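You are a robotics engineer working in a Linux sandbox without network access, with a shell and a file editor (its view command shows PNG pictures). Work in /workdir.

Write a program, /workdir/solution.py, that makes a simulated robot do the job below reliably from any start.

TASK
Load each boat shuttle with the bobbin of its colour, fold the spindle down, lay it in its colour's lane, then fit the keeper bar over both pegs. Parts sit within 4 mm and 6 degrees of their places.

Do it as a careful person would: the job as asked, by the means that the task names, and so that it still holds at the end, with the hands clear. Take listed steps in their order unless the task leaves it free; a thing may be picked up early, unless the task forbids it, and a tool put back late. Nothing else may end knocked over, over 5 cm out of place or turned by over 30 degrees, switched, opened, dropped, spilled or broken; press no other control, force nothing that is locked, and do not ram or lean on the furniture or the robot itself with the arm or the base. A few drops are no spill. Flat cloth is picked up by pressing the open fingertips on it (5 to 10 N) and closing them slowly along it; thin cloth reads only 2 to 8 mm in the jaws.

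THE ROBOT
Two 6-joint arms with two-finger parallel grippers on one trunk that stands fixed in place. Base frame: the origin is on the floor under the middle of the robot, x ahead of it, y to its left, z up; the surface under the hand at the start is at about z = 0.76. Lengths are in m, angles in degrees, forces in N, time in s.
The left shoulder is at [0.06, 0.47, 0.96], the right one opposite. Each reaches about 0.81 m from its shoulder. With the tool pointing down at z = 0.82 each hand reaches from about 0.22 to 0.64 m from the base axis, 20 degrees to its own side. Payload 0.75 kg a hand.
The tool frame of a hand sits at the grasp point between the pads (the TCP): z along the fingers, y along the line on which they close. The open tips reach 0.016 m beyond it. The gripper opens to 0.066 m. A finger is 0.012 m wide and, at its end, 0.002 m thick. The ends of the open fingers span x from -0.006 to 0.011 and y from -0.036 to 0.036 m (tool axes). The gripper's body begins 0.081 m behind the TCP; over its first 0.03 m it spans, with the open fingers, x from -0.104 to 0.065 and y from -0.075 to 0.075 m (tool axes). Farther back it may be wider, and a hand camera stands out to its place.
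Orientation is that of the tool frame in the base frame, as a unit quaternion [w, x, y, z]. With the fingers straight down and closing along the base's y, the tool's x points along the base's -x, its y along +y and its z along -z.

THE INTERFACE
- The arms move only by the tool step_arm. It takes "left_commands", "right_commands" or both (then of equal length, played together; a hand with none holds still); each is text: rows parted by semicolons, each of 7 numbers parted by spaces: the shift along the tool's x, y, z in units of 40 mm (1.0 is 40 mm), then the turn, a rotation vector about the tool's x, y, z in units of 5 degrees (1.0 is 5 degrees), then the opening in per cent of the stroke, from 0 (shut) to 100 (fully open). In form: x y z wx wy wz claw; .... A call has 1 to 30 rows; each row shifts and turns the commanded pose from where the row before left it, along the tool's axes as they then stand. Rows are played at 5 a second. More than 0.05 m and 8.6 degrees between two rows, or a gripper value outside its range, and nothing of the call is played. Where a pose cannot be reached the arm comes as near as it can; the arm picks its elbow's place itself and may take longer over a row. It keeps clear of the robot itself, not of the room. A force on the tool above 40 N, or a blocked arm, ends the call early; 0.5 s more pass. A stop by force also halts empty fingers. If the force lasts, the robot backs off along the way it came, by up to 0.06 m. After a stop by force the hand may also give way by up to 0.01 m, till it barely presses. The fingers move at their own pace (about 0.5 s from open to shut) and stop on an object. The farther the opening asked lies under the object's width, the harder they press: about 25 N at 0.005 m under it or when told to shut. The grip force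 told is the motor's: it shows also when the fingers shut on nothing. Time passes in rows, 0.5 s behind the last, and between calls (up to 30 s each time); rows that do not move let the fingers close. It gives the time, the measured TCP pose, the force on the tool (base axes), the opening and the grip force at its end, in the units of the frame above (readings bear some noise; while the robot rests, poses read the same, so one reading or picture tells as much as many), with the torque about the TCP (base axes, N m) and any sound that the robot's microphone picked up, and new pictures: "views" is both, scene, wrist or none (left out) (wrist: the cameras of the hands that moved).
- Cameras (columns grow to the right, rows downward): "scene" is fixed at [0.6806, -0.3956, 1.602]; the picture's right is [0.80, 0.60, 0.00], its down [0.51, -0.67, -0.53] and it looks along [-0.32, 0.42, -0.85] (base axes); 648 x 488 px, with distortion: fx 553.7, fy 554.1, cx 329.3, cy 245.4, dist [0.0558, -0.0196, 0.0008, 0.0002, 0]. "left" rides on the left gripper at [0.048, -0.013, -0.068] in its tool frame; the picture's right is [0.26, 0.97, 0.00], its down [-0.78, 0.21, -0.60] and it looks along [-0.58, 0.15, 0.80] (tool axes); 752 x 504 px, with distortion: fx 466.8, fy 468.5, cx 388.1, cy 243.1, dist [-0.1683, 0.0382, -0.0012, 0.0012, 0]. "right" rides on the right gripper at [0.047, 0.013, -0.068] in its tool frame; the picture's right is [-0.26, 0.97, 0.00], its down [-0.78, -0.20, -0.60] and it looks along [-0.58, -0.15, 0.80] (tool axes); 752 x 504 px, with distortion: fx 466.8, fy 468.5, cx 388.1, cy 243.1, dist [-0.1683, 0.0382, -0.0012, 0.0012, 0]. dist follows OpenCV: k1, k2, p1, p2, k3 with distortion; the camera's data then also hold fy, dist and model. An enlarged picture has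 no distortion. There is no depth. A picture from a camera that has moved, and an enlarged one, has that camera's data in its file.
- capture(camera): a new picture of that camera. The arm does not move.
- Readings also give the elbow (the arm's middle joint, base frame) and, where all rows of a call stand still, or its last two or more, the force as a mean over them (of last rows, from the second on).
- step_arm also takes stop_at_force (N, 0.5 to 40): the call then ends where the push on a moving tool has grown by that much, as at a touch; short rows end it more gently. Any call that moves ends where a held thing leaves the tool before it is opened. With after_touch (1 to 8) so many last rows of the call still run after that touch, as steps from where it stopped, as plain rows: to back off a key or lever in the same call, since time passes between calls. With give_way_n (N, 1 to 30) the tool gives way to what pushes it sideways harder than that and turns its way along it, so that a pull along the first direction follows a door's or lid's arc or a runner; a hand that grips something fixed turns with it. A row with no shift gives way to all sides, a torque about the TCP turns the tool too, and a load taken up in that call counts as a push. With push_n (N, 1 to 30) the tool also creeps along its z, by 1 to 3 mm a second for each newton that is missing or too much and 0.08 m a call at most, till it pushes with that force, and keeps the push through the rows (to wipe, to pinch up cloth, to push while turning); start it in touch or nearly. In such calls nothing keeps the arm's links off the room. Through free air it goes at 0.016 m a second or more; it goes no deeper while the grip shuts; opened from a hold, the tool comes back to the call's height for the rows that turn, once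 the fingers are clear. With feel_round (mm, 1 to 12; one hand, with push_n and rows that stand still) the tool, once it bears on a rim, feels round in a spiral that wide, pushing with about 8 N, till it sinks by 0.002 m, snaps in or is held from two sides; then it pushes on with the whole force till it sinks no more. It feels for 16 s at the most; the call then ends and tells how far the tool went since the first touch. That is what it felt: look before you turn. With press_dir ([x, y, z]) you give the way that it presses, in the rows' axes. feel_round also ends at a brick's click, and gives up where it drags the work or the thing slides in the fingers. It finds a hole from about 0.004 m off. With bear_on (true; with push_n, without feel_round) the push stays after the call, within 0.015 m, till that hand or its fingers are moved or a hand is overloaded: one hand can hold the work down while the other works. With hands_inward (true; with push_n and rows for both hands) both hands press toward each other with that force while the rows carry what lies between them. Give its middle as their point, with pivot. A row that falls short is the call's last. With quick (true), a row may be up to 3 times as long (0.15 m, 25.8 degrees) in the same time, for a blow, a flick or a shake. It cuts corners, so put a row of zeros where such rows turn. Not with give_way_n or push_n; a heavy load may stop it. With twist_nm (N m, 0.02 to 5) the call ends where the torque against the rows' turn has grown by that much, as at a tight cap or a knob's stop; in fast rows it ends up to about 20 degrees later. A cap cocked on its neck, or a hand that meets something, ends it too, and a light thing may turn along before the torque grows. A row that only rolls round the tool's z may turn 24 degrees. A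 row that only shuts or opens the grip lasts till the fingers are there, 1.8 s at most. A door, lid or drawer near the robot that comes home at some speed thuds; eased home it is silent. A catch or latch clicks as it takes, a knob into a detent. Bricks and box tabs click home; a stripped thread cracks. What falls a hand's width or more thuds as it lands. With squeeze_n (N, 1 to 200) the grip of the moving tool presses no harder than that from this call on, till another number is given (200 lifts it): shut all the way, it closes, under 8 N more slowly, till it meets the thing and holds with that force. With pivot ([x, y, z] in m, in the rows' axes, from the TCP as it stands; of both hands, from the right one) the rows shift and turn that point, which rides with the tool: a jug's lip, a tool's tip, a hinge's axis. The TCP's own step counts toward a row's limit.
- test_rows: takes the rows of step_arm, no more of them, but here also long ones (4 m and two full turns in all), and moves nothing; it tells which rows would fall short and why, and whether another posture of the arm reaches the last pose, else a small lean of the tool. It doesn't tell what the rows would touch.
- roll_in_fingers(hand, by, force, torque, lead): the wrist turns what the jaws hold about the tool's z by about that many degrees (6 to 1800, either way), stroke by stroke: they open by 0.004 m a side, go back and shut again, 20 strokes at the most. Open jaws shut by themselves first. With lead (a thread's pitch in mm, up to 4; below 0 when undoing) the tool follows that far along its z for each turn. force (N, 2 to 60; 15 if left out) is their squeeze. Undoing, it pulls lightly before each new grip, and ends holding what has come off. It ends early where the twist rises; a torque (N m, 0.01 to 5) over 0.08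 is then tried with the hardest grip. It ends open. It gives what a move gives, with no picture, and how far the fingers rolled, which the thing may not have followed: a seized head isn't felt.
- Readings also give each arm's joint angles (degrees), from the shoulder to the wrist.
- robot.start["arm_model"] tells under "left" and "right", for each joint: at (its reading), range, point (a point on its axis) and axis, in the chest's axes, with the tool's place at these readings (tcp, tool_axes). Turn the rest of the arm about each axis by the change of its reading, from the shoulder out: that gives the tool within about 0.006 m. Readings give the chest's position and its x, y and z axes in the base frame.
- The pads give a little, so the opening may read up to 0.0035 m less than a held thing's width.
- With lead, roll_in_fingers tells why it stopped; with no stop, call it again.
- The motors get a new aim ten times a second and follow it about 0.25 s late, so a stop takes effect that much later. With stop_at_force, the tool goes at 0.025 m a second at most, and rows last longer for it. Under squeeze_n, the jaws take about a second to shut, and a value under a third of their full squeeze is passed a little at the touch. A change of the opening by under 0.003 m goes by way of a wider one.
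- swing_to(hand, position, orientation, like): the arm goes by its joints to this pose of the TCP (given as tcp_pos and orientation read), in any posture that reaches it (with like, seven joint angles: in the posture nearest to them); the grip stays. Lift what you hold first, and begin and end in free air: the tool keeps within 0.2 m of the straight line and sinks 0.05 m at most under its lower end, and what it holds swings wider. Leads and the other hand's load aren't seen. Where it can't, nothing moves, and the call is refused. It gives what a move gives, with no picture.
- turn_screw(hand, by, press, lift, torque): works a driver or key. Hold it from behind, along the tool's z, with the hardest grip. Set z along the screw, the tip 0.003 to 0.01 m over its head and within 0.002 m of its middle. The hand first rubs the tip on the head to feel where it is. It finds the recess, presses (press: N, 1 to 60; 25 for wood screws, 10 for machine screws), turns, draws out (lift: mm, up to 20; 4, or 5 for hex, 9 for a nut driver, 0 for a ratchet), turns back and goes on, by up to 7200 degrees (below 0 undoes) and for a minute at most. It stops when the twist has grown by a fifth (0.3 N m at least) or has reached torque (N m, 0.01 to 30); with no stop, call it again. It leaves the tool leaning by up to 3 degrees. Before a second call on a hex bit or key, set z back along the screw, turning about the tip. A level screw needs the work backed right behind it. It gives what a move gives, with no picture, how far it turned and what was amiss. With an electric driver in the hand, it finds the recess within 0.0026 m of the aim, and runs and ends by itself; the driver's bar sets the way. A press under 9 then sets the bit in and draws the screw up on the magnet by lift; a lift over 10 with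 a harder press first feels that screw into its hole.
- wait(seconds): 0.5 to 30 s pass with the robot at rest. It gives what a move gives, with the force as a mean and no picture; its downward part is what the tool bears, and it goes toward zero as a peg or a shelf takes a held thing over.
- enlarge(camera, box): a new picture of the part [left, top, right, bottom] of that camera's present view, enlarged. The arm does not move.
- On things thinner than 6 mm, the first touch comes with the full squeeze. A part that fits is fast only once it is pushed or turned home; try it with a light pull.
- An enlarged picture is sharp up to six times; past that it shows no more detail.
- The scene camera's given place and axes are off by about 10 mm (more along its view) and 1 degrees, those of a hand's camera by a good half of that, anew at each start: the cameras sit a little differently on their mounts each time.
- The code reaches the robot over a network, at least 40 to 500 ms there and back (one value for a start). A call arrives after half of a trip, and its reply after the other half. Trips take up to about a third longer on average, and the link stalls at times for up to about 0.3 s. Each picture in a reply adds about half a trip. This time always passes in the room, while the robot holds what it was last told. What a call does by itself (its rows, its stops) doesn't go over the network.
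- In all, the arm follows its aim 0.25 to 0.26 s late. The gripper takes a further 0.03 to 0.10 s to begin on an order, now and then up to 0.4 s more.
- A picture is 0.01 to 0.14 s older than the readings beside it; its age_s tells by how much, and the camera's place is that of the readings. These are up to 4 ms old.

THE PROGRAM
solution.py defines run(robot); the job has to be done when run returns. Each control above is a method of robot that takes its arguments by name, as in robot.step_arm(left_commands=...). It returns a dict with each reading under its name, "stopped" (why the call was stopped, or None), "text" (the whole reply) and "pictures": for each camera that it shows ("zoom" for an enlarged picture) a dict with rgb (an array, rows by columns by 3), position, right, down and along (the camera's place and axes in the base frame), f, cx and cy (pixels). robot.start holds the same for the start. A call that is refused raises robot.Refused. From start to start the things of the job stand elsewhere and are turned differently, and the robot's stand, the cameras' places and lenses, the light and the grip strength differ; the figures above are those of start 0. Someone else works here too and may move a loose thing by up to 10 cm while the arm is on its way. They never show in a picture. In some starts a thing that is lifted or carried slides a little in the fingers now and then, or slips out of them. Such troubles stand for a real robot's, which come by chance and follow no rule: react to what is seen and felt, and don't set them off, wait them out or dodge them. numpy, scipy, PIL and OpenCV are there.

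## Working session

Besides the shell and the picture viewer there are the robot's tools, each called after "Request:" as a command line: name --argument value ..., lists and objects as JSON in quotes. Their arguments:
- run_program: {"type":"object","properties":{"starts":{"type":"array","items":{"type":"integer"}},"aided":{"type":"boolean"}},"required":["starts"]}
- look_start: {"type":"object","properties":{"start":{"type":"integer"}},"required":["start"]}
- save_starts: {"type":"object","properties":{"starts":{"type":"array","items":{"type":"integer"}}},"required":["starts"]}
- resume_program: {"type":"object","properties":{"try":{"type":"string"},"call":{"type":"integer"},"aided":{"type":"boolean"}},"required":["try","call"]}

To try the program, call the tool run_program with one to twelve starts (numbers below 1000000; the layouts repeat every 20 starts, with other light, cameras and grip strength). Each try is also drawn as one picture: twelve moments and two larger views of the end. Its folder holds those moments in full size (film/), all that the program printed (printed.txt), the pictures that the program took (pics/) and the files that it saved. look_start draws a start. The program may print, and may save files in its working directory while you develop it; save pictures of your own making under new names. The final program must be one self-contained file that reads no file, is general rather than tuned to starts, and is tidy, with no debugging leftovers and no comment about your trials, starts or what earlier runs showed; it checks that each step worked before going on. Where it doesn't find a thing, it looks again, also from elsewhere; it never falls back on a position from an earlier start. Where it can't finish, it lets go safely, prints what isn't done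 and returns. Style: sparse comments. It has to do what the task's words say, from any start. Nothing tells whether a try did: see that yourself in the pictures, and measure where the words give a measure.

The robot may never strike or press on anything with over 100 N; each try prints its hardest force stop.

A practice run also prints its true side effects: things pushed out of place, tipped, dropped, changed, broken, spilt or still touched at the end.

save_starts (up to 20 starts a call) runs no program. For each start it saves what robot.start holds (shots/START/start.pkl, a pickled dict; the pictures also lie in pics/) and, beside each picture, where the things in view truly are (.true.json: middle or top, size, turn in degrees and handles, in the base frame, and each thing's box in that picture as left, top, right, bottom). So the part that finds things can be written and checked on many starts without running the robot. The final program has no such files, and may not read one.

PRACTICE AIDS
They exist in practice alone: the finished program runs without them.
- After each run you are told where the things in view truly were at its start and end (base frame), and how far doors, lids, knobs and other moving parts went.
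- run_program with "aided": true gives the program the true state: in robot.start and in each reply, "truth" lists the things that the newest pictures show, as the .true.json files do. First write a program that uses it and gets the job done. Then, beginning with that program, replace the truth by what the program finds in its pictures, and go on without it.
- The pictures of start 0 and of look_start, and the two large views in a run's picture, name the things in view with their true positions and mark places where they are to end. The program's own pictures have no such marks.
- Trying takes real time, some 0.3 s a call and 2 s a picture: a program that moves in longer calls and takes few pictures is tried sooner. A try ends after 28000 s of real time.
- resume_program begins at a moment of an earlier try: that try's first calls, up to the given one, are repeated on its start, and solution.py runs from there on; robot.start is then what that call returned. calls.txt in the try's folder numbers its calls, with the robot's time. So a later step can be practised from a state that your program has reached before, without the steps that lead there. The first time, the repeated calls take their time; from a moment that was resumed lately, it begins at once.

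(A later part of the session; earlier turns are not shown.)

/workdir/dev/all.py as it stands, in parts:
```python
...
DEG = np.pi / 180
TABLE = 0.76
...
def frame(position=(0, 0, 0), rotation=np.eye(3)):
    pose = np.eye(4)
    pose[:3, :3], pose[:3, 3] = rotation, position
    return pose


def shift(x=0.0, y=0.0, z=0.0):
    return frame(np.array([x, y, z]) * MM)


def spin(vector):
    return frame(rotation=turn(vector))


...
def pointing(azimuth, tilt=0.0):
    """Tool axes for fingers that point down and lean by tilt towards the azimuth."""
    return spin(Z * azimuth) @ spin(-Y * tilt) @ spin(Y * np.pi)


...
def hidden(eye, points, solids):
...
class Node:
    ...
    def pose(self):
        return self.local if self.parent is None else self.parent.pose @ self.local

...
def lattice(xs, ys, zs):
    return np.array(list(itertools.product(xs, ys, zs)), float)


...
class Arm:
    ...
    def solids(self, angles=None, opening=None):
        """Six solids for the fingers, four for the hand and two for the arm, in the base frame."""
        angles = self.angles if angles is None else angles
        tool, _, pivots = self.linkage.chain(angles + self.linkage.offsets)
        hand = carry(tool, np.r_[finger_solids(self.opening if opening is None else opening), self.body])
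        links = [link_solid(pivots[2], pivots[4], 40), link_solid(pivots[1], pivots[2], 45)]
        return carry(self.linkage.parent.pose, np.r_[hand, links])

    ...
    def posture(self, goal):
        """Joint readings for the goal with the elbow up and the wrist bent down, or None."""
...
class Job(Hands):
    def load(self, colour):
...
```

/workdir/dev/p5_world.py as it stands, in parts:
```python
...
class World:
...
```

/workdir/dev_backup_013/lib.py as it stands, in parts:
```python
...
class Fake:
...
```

View /workdir/v/a.png

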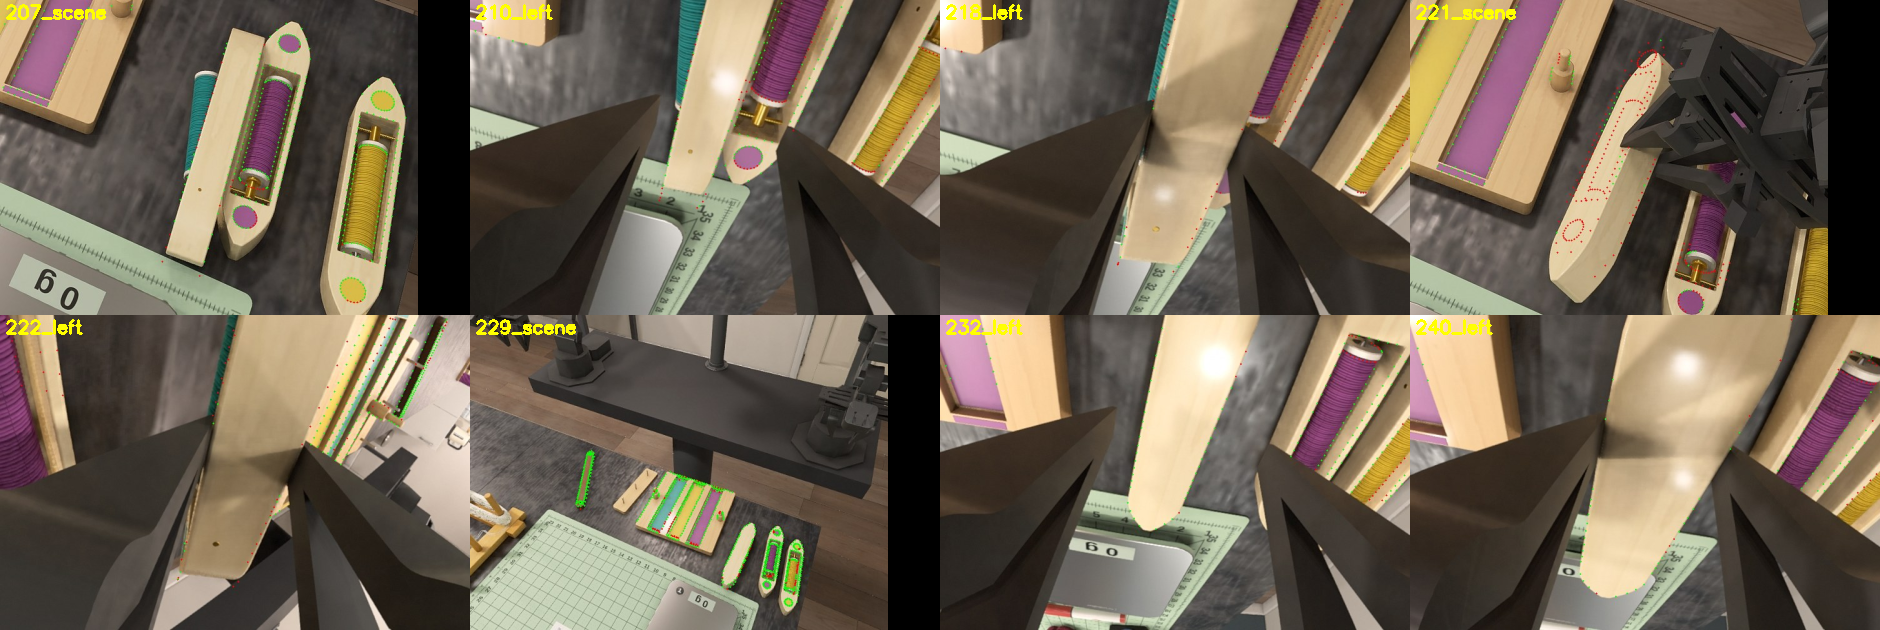

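```bash
cd /workdir
cat > dev/t13.py <<'EOF'
from lib import *
field=lattice(np.linspace(.28,.56,5),np.linspace(-.32,.5,14),(TABLE+.03,))
opts=list(itertools.product((.22,.14),(0,35,70),(.28,.38))); print(opts)
for i in range(20):
    w=World(Fake(pickle.load(open(f'shots/{i}/start.pkl','rb')))); eye=w.scene_camera.pose[:3,3]; out=[]
    for arm in w.arms:
        sh=arm.linkage.pivots[1]; r=[]
        for radius,swing,height in opts:
            T=frame((sh[0],sh[1],TABLE+height))@spin(Z*swing*DEG*np.sign(sh[1]))@shift(radius*1000)@pointing(0); q=arm.posture(T)
            r.append(-1 if q is None else int(hidden(eye,field,arm.solids(q)).sum()))
        out.append(r)
    print(i,eye,*[r if max(r) else 0 for r in out])
EOF
python3 dev/t13.py; for s in 57 51 41; do echo == $s; awk '/LET GO/{f=1} f' runs/015_start$s/log.txt | sed -E 's/(ra|(ye|pu)bo|yesh|push|tesh)\[[^]]*\] ?//g' | grep -vE 'pic [a-z]+ *$' | cut -c1-130 | head -$([ $s = 41 ] && echo 50 || echo 10); done
```

```text
[(0.22, 0, 0.28), (0.22, 0, 0.38), (0.22, 35, 0.28), (0.22, 35, 0.38), (0.22, 70, 0.28), (0.22, 70, 0.38), (0.14, 0, 0.28), (0.14, 0, 0.38), (0.14, 35, 0.28), (0.14, 35, 0.38), (0.14, 70, 0.28), (0.14, 70, 0.38)]
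0 [ 0.68 -0.4   1.6 ] 0 0
1 [ 0.69 -0.56  1.37] 0 0
2 [ 1.05 -0.17  1.46] 0 0
3 [0.48 0.8  1.45] 0 0
4 [ 0.9  -0.3   1.95] 0 0
5 [ 0.85 -0.17  1.55] 0 0
6 [0.84 0.38 1.53] 0 0
7 [0.94 0.3  1.57] 0 0
8 [ 0.71 -0.27  1.63] 0 0
9 [0.82 0.6  1.42] 0 0
10 [0.89 0.65 1.43] 0 0
11 [ 0.4  -0.42  1.55] 0 0
12 [ 0.78 -0.35  1.54] 0 0
13 [ 0.66 -0.42  1.57] 0 0
14 [ 0.63 -0.55  1.43] 0 0
15 [ 0.95 -0.15  1.48] 0 0
16 [ 0.76 -0.4   1.61] 0 0
17 [ 0.44 -0.39  1.61] 0 0
18 [ 0.79 -0.28  1.51] 0 0
19 [ 0.84 -0.47  1.51] 0 0
== 57
102   175 LET GO Bobbin [0.52 0.01 0.97]
103   177 TEXT heard: thud
105   181   pic scene MISS:tebo
106   182   pic left  hid:tesh MISS:tebo
106   182 SETBACK load the teal bobbin slipped out of the fingers
106   182 recover
108   186   pic scene tebo[65/66 x0NEW 4.0mm 2.5d] ba[88/121 x4 0.6mm 0.1d]
108   186 load teal
111   193   pic left MISS:tesp
113   201   pic left MISS:tesp
== 51
 98   171 LET GO Bobbin [0.49 0.18 0.96]
 99   172 TEXT heard: thud
101   175   pic scene MISS:tebo
102   176   pic left  hid:tesh MISS:tebo
102   176 SETBACK load the teal bobbin slipped out of the fingers
102   176 recover
104   179   pic scene ba[115/136 x5 0.5mm 0.1d] MISS:tebo
104   179 load teal
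107   188   pic left tesp[16/18 x0 0.1mm 0.0d]
107   188 gauged -0.06349054006846248
== 41
304   549 LET GO Bar [ 0.4  -0.01  0.89]
307   555   pic scene  MISS:ba
308   558   pic right  MISS:ba
308   558 SETBACK set_down the bar slipped out of the fingers
308   558 recover
311   566   pic scene ba[117/130 x2NEW 0.9mm 15.7d] hid:tebo
311   566 fit_bar
312   566   pic scene ba[111/130 x8 14.4mm 7.4d]
312   566 pick left bar rack
314   578   pic scene ba[101/121 x1 1.3mm 2.2d]
315   580   pic left ba[55/60 x26!72 4.5mm 7.9d]W
317   582   pic scene ba[107/121 x1 1.9mm 0.3d]
318   584   pic left ba[55/61 x1 0.3mm 0.4d]
320   587   pic left ba[62/67 x7 2.0mm 0.4d]
323   591   settle 3 [-2.83  1.65 -3.18]
324   592   grip (0,) -> 18.7 28.1 tilt 22 q [ 45.  58.  49.  23.  73. -36.]
326   594   pic left  hid:ba
328   601   pic scene ba[66/70 x1 1.6mm 0.9d]
329   603   pic left hid:ba
331   605   pic scene ba[62/69 x0 0.2mm 0.1d]
332   607   pic left  hid:ra hid:ba
335   610   settle 3 [-0.32 -0.62  0.97 -0.33 -0.76 -0.31]
336   612 height 14 [ 1.21 -0.07  5.44  1.28  0.79  2.19] [-3.5, 3.5, 0.1]
337   613 height 0.5 [1.57 0.38 1.72 1.66 1.46 2.36] [2.8, -0.6, 2.6]
338   613   pic scene ba[60/75 x4!130 5.0mm 5.4d]
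339   616   grip (29,) -> 29.1 0.0 tilt 19 q [ 46.  35.  90. -19.  43.  52.]
341   619   pic left ba[23/30 x8 6.4mm 2.3d]
342   619   pic scene ba[65/75 x1!62 3.0mm 2.3d]
342   619 bar [ 5.65 -0.38 -4.42 -0.63 -4.92  0.98]
342   619 fit_bar
343   619   pic scene ba[65/75 x0 1.3mm 0.7d]
343   619 pick left bar rack
346   632   pic scene ba[69/79 x1 1.4mm 0.9d]
347   635   pic left ba[38/52 x20 7.0mm 1.7d]
349   638   pic left ba[51/55 x8!81 18.6mm 4.8d]
351   641   settle 2 [ 0.07 -0.36 -0.1 ]
352   642   grip (0,) -> 19.1 27.7 tilt 3 q [  42.   40.   76.   -2.   63. -142.]
354   645   pic left  hid:ba
357   657   pic scene ba[61/66 x21 10.2mm 3.4d]
358   659   pic left  hid:ra hid:ba
360   660   pic scene ba[61/65 x3 2.4mm 1.5d]
361   662   pic left  hid:ra hid:ba
363   665   settle 2 [-0.12  0.08 -1.23 -0.17 -0.36  0.01]
364   666 height 14 [-0.43 -0.31  1.83 -0.39  0.13  4.13] [-7.3, 6.4, 4.0]
365   668 height 0.5 [ 2.31 -2.59 17.4   2.37 -2.33 14.55] [-1.8, 2.4, 21.1]
365   668 SETBACK fit_bar the bar does not slide over the pegs
365   668 recover
368   676   pic scene tebo[25/32 x3 0.7mm 0.1d] ba[59/72 x4 3.0mm 0.5d]
368   676 fit_bar
371   683   pic scene ba[58/64 x1!137 1.1mm 2.0d]
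```

```bash
cd /workdir; cat mk.sh; wc -l dev/p*.py; cat dev/p1_base.py dev/p2_parts.py
```

```text
#!/bin/sh
# mk.sh [final]
cd /workdir
if [ "$1" = final ]; then cat dev/p[0-9]_*.py | grep -v '^ *note(' > solution.py; else cat dev/p[0-9]_*.py dev/dbg.py $1 > solution.py; fi
python3 -m py_compile solution.py && wc -l solution.py
  184 dev/p1_base.py
  371 dev/p2_parts.py
  187 dev/p3_view.py
  269 dev/p4_arm.py
  205 dev/p5_world.py
   52 dev/p6_plan.py
  323 dev/p7_job.py
  226 dev/p8_steps.py
   15 dev/plot.py
 1832 total
"""Loads three boat shuttles, lays them in their lanes and fits the keeper bar.

One Kalman filter holds the calibration of arms and cameras and the pose of every
part. It is fed by fitting the parts' edges to the pictures.
"""
import itertools
from collections import Counter
from contextlib import suppress

import cv2
import numpy as np
from scipy.linalg import block_diag
from scipy.ndimage import gaussian_filter1d
from scipy.spatial import ConvexHull
from scipy.spatial.transform import Rotation

MM = 1e-3
DEG = np.pi / 180
TABLE = 0.76
TRIES = 6
X, Y, Z = np.eye(3)
DICE = np.random.default_rng(0)


class Setback(Exception):
    """A step did not work."""


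# ---------------------------------------------------------------- geometry

def turn(vector):
    return cv2.Rodrigues(np.asarray(vector, float))[0]


def turn_vector(rotation):
    return Rotation.from_matrix(rotation).as_rotvec()


def frame(position=(0, 0, 0), rotation=np.eye(3)):
    pose = np.eye(4)
    pose[:3, :3], pose[:3, 3] = rotation, position
    return pose


def shift(x=0.0, y=0.0, z=0.0):
    return frame(np.array([x, y, z]) * MM)


def spin(vector):
    return frame(rotation=turn(vector))


def twists(sixes):
    """Poses reached by screw motions, each given as shift and turn."""
    shifts, turns = sixes[:, :3], sixes[:, 3:]
    angles = length(turns)[:, None] + 1e-4
    swept = np.cross(turns, shifts)
    poses = np.tile(np.eye(4), (len(sixes), 1, 1))
    poses[:, :3, :3] = Rotation.from_rotvec(turns).as_matrix()
    poses[:, :3, 3] = (shifts + swept * (1 - np.cos(angles)) / angles ** 2
                       + np.cross(turns, swept) * (angles - np.sin(angles)) / angles ** 3)
    return poses


def twist(six):
    return twists(six[None])[0]


def untwist(pose):
    turns = turn_vector(pose[:3, :3])
    swept = np.cross(turns, pose[:3, 3])
    return np.r_[pose[:3, 3] - swept / 2 + np.cross(turns, swept) / 12, turns]


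def inverse(pose):
    return frame(-pose[:3, :3].T @ pose[:3, 3], pose[:3, :3].T)


def adjoint(pose):
    rotation = pose[:3, :3]
    return np.block([[rotation, np.cross(pose[:3, 3], rotation.T).T], [np.zeros((3, 3)), rotation]])


def carry(pose, points):
    return np.asarray(points) @ pose[:3, :3].T + pose[:3, 3]


def gap(goal, pose):
    """Shift and turn, in the base axes, that lead from pose to goal."""
    return np.r_[goal[:3, 3] - pose[:3, 3], turn_vector(goal[:3, :3] @ pose[:3, :3].T)]


def raised(pose, height):
    return shift(z=height) @ pose


def length(vectors):
    return np.linalg.norm(vectors, axis=-1)


def unit(vectors):
    return vectors / (length(vectors)[..., None] + 1e-12)


def heading(vector):
    return np.arctan2(vector[1], vector[0])


def pointing(azimuth, tilt=0.0):
    """Tool axes for fingers that point down and lean by tilt towards the azimuth."""
    return spin(Z * azimuth) @ spin(-Y * tilt) @ spin(Y * np.pi)


def doubt(shifts, turns):
    """Covariance of a pose from its spreads in mm and degrees."""
    return np.diag(np.r_[np.ones(3) * shifts * MM, np.ones(3) * turns * DEG] ** 2)


def seen_from(pose, spread):
    """The covariance of a frame, for another that rides on it at pose."""
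    return adjoint(inverse(pose)) @ spread @ adjoint(inverse(pose)).T


def ramp(values, zero, one):
    return np.clip((values - zero) / (one - zero), 0, 1)


# ---------------------------------------------------------------- convex solids of eight corners

FACES = [(0, 1, 2), (4, 5, 6), (0, 1, 4), (2, 3, 6), (0, 2, 4), (1, 3, 5)]
NOTHING = np.zeros((0, 8, 3))


def wedge(low, high):
    """Solid between two level rectangles, each (x0, x1, y0, y1, z) in mm."""
    return np.array([(end[i], end[2 + j], end[4]) for i in (0, 1) for j in (0, 1) for end in (low, high)]) * MM


def block(x0, x1, y0, y1, z0, z1):
    return wedge((x0, x1, y0, y1, z0), (x0, x1, y0, y1, z1))


def taper(x0, half0, x1, half1, height):
    return np.array([(x, side * half, z) for x, half in ((x0, half0), (x1, half1)) for side in (-1, 1) for z in (0, height)]) * MM


def post(x, radius, z0, z1):
    return block(x - radius, x + radius, -radius, radius, z0, z1)


def planes(solids):
    a, b, c = np.moveaxis(solids[:, FACES], 2, 0)
    normals = unit(np.cross(b - a, c - a))
    normals *= np.sign(np.sum((a - solids.mean(1, keepdims=True)) * normals, -1, keepdims=True))
    return normals, np.sum(normals * a, -1)


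def skin(solids, step=9 * MM):
    """Points all over the surfaces of the solids."""
    points = []
    for solid in solids:
        marks = [np.linspace(0, 1, int(length(solid[k] - solid[0]) / step) + 2) for k in (4, 2, 1)]
        grid = np.array(list(itertools.product(*marks)))
        grid = grid[((grid == 0) | (grid == 1)).any(1)]
        shares = [np.where(corner, grid, 1 - grid).prod(1) for corner in itertools.product((0, 1), repeat=3)]
        points.append(np.transpose(shares) @ solid)
    return np.concatenate(points)


def room(points, solids):
    """Least distance of the points from the solids; below zero if one is inside."""
    normals, offsets = planes(solids)
    heights = (points @ normals.reshape(-1, 3).T - offsets.ravel()).reshape(len(points), len(solids), 6)
    return heights.max(2).min(initial=1.0)


def hidden(eye, points, solids):
    normals, offsets = planes(solids)
    rays = points - eye
    rates = (rays @ normals.reshape(-1, 3).T).reshape(len(points), len(solids), 6) + 1e-12
    meets = (offsets - normals @ eye) / rates
    enters = np.where(rates < 0, meets, 0).max(2)
    leaves = np.minimum(np.where(rates > 0, meets, 1).min(2), 1 - MM / length(rays)[:, None])
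    return (enters < leaves).any(1)


# ---------------------------------------------------------------- the filter

class Belief:
    """Joint covariance of all estimated frames."""

    def __init__(self):
        self.nodes = []
        self.covariance = np.zeros((0, 0))

    def enrol(self, node, spread):
        self.nodes.append(node)
        self.covariance = block_diag(self.covariance, spread)
        return slice(len(self.covariance) - 6, len(self.covariance))

    def relation(self, node, origin):
        """Pose of node seen from origin, and its change (in node's axes) with the state."""
        if origin is None:
            return node.pose, adjoint(inverse(node.pose)) @ node.sway()
        return inverse(origin.pose) @ node.pose, adjoint(inverse(node.pose)) @ (node.sway() - origin.sway())

    def spread(self, node, origin):
        change = self.relation(node, origin)[1]
        return change @ self.covariance @ change.T

    def surprise(self, node, origin, seen, weight):
        expected, change = self.relation(node, origin)
        rows, miss = weight @ change, weight @ untwist(inverse(expected) @ seen)
        return miss @ np.linalg.solve(rows @ self.covariance @ rows.T + np.eye(6), miss)

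    def observe(self, node, origin, seen, weight):
        """Iterated update with a measured pose; weight is the root of its information."""
        total = np.zeros(len(self.covariance))
        for _ in range(3):
            expected, change = self.relation(node, origin)
            rows, miss = weight @ change, weight @ untwist(inverse(expected) @ seen)
            gain = np.linalg.solve(rows @ self.covariance @ rows.T + np.eye(6), rows @ self.covariance).T
            step = gain @ (miss + rows @ total) - total
            total += step
            for other in self.nodes:
                other.correct(step[other.slot])
        kept = np.eye(len(total)) - gain @ rows
        self.covariance = kept @ self.covariance @ kept.T + gain @ gain.T + np.diag((0.04 * total) ** 2)


class Node:
    """A frame whose place on its parent is estimated."""

    def __init__(self, belief, spread, parent=None, local=np.eye(4)):
        self.belief, self.parent, self.local = belief, parent, local
        self.slot = belief.enrol(self, spread)

    @property
    def pose(self):
        return self.local if self.parent is None else self.parent.pose @ self.local

    def sway(self):
        """Twist of this frame, in the base axes, per unit of each state."""
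        change = np.zeros((6, len(self.belief.covariance))) if self.parent is None else self.parent.sway()
        change[:, self.slot] += self.own_sway()
        return change

    def own_sway(self):
        return adjoint(self.pose)

    def correct(self, error):
        self.local = self.local @ twist(error)

    def loosen(self, spread):
        self.belief.covariance[self.slot, self.slot] += spread

    def reset(self, parent, local, spread):
        self.parent, self.local = parent, local
        self.belief.covariance[self.slot] = self.belief.covariance[:, self.slot] = 0
        self.loosen(spread)

    def attach(self, parent, spread):
        """From now on the frame rides on parent."""
        mapping = np.eye(len(self.belief.covariance))
        self.local, mapping[self.slot] = self.belief.relation(self, parent)
        self.belief.covariance = mapping @ self.belief.covariance @ mapping.T
        self.parent = parent
        self.loosen(spread)

    def rides_on(self, node):
        return self is node or self.parent is not None and self.parent.rides_on(node)


# ---------------------------------------------------------------- the parts, in mm from the bottom centre

COLOURS = ("yellow", "teal", "purple")
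HALF_TURNS = (np.eye(4), spin(Z * np.pi))
CONTRASTS = {"teal": (-1, .5, .5), "purple": (.4, -1, .6), "yellow": (.3, .7, -1),
             "dark": (-.33, -.34, -.33), "white": (.1, .1, .8), "any": (0, 0, 0)}


def ring(x, z, radius, count=24):
    angles = np.arange(count) * 2 * np.pi / count
    normals = np.c_[np.cos(angles), np.sin(angles), np.zeros(count)]
    return np.array([x, 0, z]) + radius * normals, normals, np.cross(Z, normals)


def border(centre, half_x, half_y, step=5, corner=2):
    points, normals = [], []
    for normal, distance, half in ((X, half_x, half_y), (-X, half_x, half_y), (Y, half_y, half_x), (-Y, half_y, half_x)):
        count = max(1, round(2 * (half - corner) / step))
        places = ((np.arange(count) + 0.5) / count * 2 - 1) * (half - corner)
        points.append(centre + normal * distance + np.outer(places, np.cross(Z, normal)))
        normals.append(np.tile(normal, (count, 1)))
    normals = np.concatenate(normals)
    return np.concatenate(points), normals, np.cross(Z, normals)


def flanks(x, radius, z0, z1, count, eye):
    """Outline of an upright rod as seen from the eye."""
    towards = (eye - X * x) * (1, 1, 0)
    share = min(radius / length(towards), 0.99)
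    sides = [side * np.cross(Z, unit(towards)) * np.sqrt(1 - share ** 2) + unit(towards) * share for side in (1, -1)]
    normals = np.repeat(sides, count, 0)
    heights = np.tile(np.linspace(z0, z1, count), 2)
    return X * x + np.outer(heights, Z) + radius * normals, normals, np.tile(Z, (2 * count, 1))


def facing(edge, eye):
    return np.sum(unit(eye - edge[0]) * edge[1], 1)


def lattice(xs, ys, zs):
    return np.array(list(itertools.product(xs, ys, zs)), float)


def pinch(x, depth, azimuth, tilt):
    """Grasp whose fingertips reach down to the given height on the part's middle line."""
    return shift(x, 0, depth + 6 * abs(np.sin(tilt * DEG))) @ pointing(azimuth * DEG, tilt * DEG) @ shift(z=-16)


class Part(Node):
    """edges(eye) yields (edge, what is stronger inside it, which of its points show);
    probes() yields (points, tint, weight), where a weight below zero asks for another tint;
    grasps() yields (penalty, tool pose); play is the covariance of a move that goes unnoticed.
    lying is its pose over a spot on the table, and rests are those in which it may be found."""
    lying = np.eye(4)
    rests = flips = (np.eye(4),)
    quarter, quarters = 0, (0,)
    round = False
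    free_play = doubt((6, 6, 2), (2, 1, 4))

    def __init__(self, belief, colour=None):
        super().__init__(belief, doubt(0, 0))
        self.colour = colour
        self.placed = self.missed = self.fallen = False
        self.name = f"{colour or ''} {type(self).__name__.lower()}".strip()
        self.skin = skin(self.solids)
        self.play = self.free_play

    @property
    def edge_count(self):
        eye = np.array([99, 200, 600]) @ self.lying[:3, :3]
        return sum(np.broadcast_to(shown, len(edge[0])).sum() for edge, _, shown in self.edges(eye))

    @property
    def found(self):
        return self.placed and getattr(self.parent, "found", True)

    def lose(self):
        self.placed, self.fallen = False, True

    def lookalikes(self):
        """Moves that change the picture too little for the tints to tell."""
        return []

    def without_spin(self, pose, like):
        """A round part has no turn about its axis, so that is taken from like."""
        if not self.round:
            return pose
        least = Rotation.align_vectors([pose[:3, 2]], [like[:3, 2]])[0].as_matrix()
        return frame(pose[:3, 3], least @ like[:3, :3])


class Beam(Part):
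    """A long part. After a fall it may lie rolled over by some quarter turns.
    Within leeway of its seat, the rack leaves it no other way to rest than seated."""

    def rolled(self, angle):
        lift = np.abs([np.sin(angle * DEG), np.cos(angle * DEG)]) @ self.section / 2
        return shift(z=lift) @ spin(X * angle * DEG) @ shift(z=-self.section[1] / 2)

    lying = property(lambda self: self.rolled(90 * self.quarter))
    rests = property(lambda self: [raised(self.lying, height) for height in (self.levels if self.fallen else (0,))])
    flips = property(lambda self: [inverse(self.lying) @ half @ self.lying for half in HALF_TURNS])
    width = property(lambda self: self.section[self.quarter % 2])
    height = property(lambda self: self.section[1 - self.quarter % 2])
    opening = property(lambda self: max(self.width + 12, 40))

    def toppling(self):
        """Its pose on an edge, from which it falls a quarter turn back."""
        return self.rolled(90 * self.quarter - min(np.arctan2(self.width, self.height) / DEG + 10, 54))

    def grasps(self):
        bites = [8] if self.quarter else [self.bite, 8]
        for x, tilt, azimuth, bite in itertools.product((0, -26, 26, -50, 50), (0, -10, 10, -20, 20, -28), (0, 180), bites):
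            yield (abs(tilt) / 3 + (x / 12) ** 2 + 15 * bites.index(bite),
                   inverse(self.lying) @ pinch(x, self.height - bite, azimuth, tilt))

    def own(self, points):
        """Points given over the spot that it lies on, in its own frame."""
        return carry(inverse(self.lying), points * MM) / MM

    def blank_probes(self, tint, depth, margin):
        """For a plain body: probes at a depth under its top, and others by a margin beside it."""
        along, ends = np.linspace(-0.7, 0.7, 7) * self.half, np.array([-1, 1])
        inside, outside = (self.height - depth,), (self.height - 7,)
        yield self.own(np.r_[lattice(along, ends * self.width / 4, inside), lattice(ends * (self.half - 7), (-2, 2), inside)]), tint, 1
        yield self.own(np.r_[lattice(along, ends * (self.width / 2 + margin), outside),
                             lattice(ends * (self.half + margin), (-4, 4), outside)]), tint, -1


class Shuttle(Beam):
    solids = np.array([block(-61, 51, 14.5, 18, 0, 26), block(-61, 51, -18, -14.5, 0, 26), block(-70, -61, -18, 18, 0, 26),
                       block(51, 70, -18, 18, 0, 26), block(-61, 51, -14.5, 14.5, 0, 4),
                       taper(70, 18, 95, 5, 26), taper(-95, 5, -70, 18, 26)])
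    half, section, bite = 95, (36, 26), 15
    levels, quarters, leeway = (0, 15), (0, 1, 2), (4, 4, 3.5)
    hinge = shift(-52, 0, 16)

    def edges(self, eye):
        deck_shows = unit(eye - 26 * Z)[2] > 0.2
        for x in (-74, 74):
            yield ring(x, 26.4, 8.1), self.colour, deck_shows
        yield border((-5.05, 0, 26), 55.25, 14), "dark", deck_shows
        xs = np.r_[np.arange(2, 55, 6), 66, 75, 83, 91]
        widths = np.r_[np.full(9, 17.9), 17.5, 15.05, 11.3, 6]
        slopes = np.r_[np.zeros(9), .16, .37, .56, .72]
        for end, side, z in itertools.product((1, -1), (1, -1), (26, 0) if self.quarter else (26,)):
            normals = unit(np.c_[end * slopes, np.full(len(xs), side), 0 * xs])
            edge = np.c_[end * xs, side * widths, np.full(len(xs), z)], normals, np.cross(Z, normals)
            front = facing(edge, eye)
            yield edge, "any", (front > 0.03) | ((eye[2] - z) * (z - 13) > 0) if self.quarter else front < -0.03

    def probes(self):
        if self.quarter:
            yield from self.blank_probes("pale", 0, 9)
            yield self.own(lattice((-77, -71, 71, 77), (-3, 3), (self.height,))), self.colour, -1
            return
        for x in (-74, 74):
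            yield np.r_[ring(x, 26, 2, 2)[0], ring(x, 26, 5.5, 6)[0]], self.colour, 1
            yield ring(x, 26, 11, 8)[0], self.colour, -0.7
        yield np.r_[lattice((-88, -63, 57, 88), (0,), (26,)), lattice((-45, -15, 15, 45), (-16, 16), (26,))], "wood", 0.7


class Spindle(Part):
    """Its frame lies in the hinge, with z along the rod."""
    solids = np.array([post(0, 2, 10, 98)])
    free_play = doubt(0.05, (0.05, 12, 0.05))
    tip, collar = 98, 12

    @property
    def angle(self):
        """Degrees from upright; 90 is folded down."""
        return turn_vector(self.local[:3, :3])[1] / DEG

    def seats(self):
        return [shift(z=self.collar) @ spin(Z * azimuth * DEG) for azimuth in range(0, 360, 20)]

    def set_angle(self, angle, spread):
        self.reset(self.parent, Shuttle.hinge @ spin(Y * angle * DEG), doubt(0.05, (0.05, spread, 0.05)))

    def lookalikes(self):
        return [spin(Y * (angle - self.angle) * DEG) for angle in np.arange(0, 91, 2.5)]

    def edges(self, eye):
        yield flanks(0, 1.95, 18, 92, 24, eye), "any", True

    def probes(self):
        return []


class Bobbin(Part):
    solids = np.array([post(0, 10, 0, 84)])
    rests = (shift(z=11), shift(z=10.5) @ spin(Y * np.pi / 2), shift(z=25) @ spin(Y * np.pi / 2))
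    round = True
    free_play = doubt(4, (4, 4, 0))
    reversal = shift(z=84) @ spin(Y * np.pi)
    width, opening = 20, 44

    def grasps(self):
        """Near either end, with the fingers slanting towards the other."""
        for tilt, azimuth, short in itertools.product((20, 30, 40, 50, 60, 70), range(0, 360, 20), (4, 10)):
            grasp = shift(z=62) @ pointing(azimuth * DEG, tilt * DEG) @ shift(z=-short)
            for end in (np.eye(4), self.reversal):
                yield (tilt - 20) / 4 + short - 4, end @ grasp

    def edges(self, eye):
        yield flanks(0, 10.2, 8, 76, 18, eye), self.colour, True
        for end, outwards in ((0, -1), (84, 1)):
            slant = unit(eye - Z * end)[2] * outwards
            rim, neck = ring(0, end - 0.15 * outwards, 10.3, 32), ring(0, end - 3.65 * outwards, 10.2, 32)
            front = facing(rim, eye)
            if slant > 0.15:
                yield rim, "white", front < -0.1
                yield neck, "not " + self.colour, front > 0.15
            else:
                yield neck, self.colour, front > 0.15
            if slant > 0.6:
                yield ring(0, end - 1.55 * outwards, 2.9, 12), "dark", True

    def probes(self):
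        yield lattice((7,), (-6.5, 0, 6.5), (10, 25, 42, 59, 72)), self.colour, 1
        yield lattice((0,), (-14, 14), (10, 25, 42, 59, 74)), self.colour, -0.8
        yield np.r_[lattice((-5, 5), (-5, 5), (84,)), lattice((11,), (-3, 3), (-3,))], self.colour, -1
        yield lattice((-5, 5), (-5, 5), (84,)), "white", 0.8


class Rack(Part):
    lanes = {"purple": -56, "yellow": 0, "teal": 56}
    pegs = (-97, 97)
    free_play = doubt((6, 6, 0.5), (0.3, 0.3, 3))
    floor, shoulder = 10, 39
    margins = lattice((-100, -85, 85, 100), (-90, -50, 50, 90), (17,))
    solids = np.array([block(-110, 110, -104, 104, 0, 16.5)]
                      + [post(x, *size) for x in pegs for size in ((8, 17, 39), (4, 39, 59))])

    def seats(self, part):
        """Where a shuttle or the bar belongs, either way round."""
        seat = shift(self.lanes[part.colour], 0, self.floor) @ spin(Z * np.pi / 2) if part.colour else shift(z=self.shoulder)
        return [seat @ half for half in HALF_TURNS]

    def edges(self, eye):
        for colour, x in self.lanes.items():
            for y in (-100.5, 100.5):
                yield border((x, y, 17.3), 18, 2.5), colour, True
            rim = border((x, 0, 17), 19, 96.2, 8, 4)
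            yield rim, "dark", facing(rim, eye) < -0.2
            felt, normals, tangents = border((x, 0, 10.3), 15.9, 93.1, 8, 5)
            covered = np.sum((eye - felt) * normals, 1) * 6.7 / max(eye[2] - 10.3, 1) - 3.1
            yield (felt - normals * np.maximum(covered, 0)[:, None], normals, tangents), colour, True
        outline = border((0, 0, 17), 110, 104, 8, 7)
        yield outline, "any", facing(outline, eye) < -0.03
        for x in self.pegs:
            yield flanks(x, 7.9, 20, 36, 4, eye), "any", True
            yield flanks(x, 3.9, 44, 55, 4, eye), "any", True

    def probes(self):
        laid = [node.colour for node in self.belief.nodes if node.parent is self and isinstance(node, Shuttle)]
        for colour, x in self.lanes.items():
            felt, dots = lattice((x - 9, x + 9), (-85, -40, 0, 40, 85), (12,)), lattice((x - 3, x + 3), (-77, -71, 71, 77), (36,))
            yield dots if colour in laid else felt, colour, 1
            yield lattice((x - 13, x + 13), (-100.5, 100.5), (17,)), colour, 1
            yield np.r_[lattice((x - 23, x + 23), (-80, 80), (17,)), lattice((x,), (-108, 108), (17,))], colour, -1
        yield lattice((-104, -82, -28, 28, 82, 104), (-97, -45, 45, 97), (17,)), "wood", 0.7


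class Bar(Beam):
    solids = np.array([block(-110, 110, -10, 10, 0, 14)])
    half, section, bite = 110, (20, 14), 11
    levels, quarters, leeway = (0, 18, 36), (0, 1), (9, 7, 7)

    def lookalikes(self):
        return [] if isinstance(self.parent, Rack) else [shift(x) for x in (-6, -3, 3, 6)]

    def edges(self, eye):
        for x, z in itertools.product(Rack.pegs, (0, 14)):
            yield ring(x, z, 4.9, 16), "any", unit(eye - (x, 0, z))[2] * np.sign(z - 7) > 0.2 and not isinstance(self.parent, Rack)
        for z, step, least in ((self.height - 0.2, 5, -1), (0.2, 14, 0.15)):
            points, *directions = border((0, 0, z), 110, self.width / 2, step, 4)
            edge = self.own(points), *(directions @ self.lying[:3, :3])
            yield edge, "any", facing(edge, eye) > least

    def probes(self):
        return self.blank_probes("brown", 4, 16)
```

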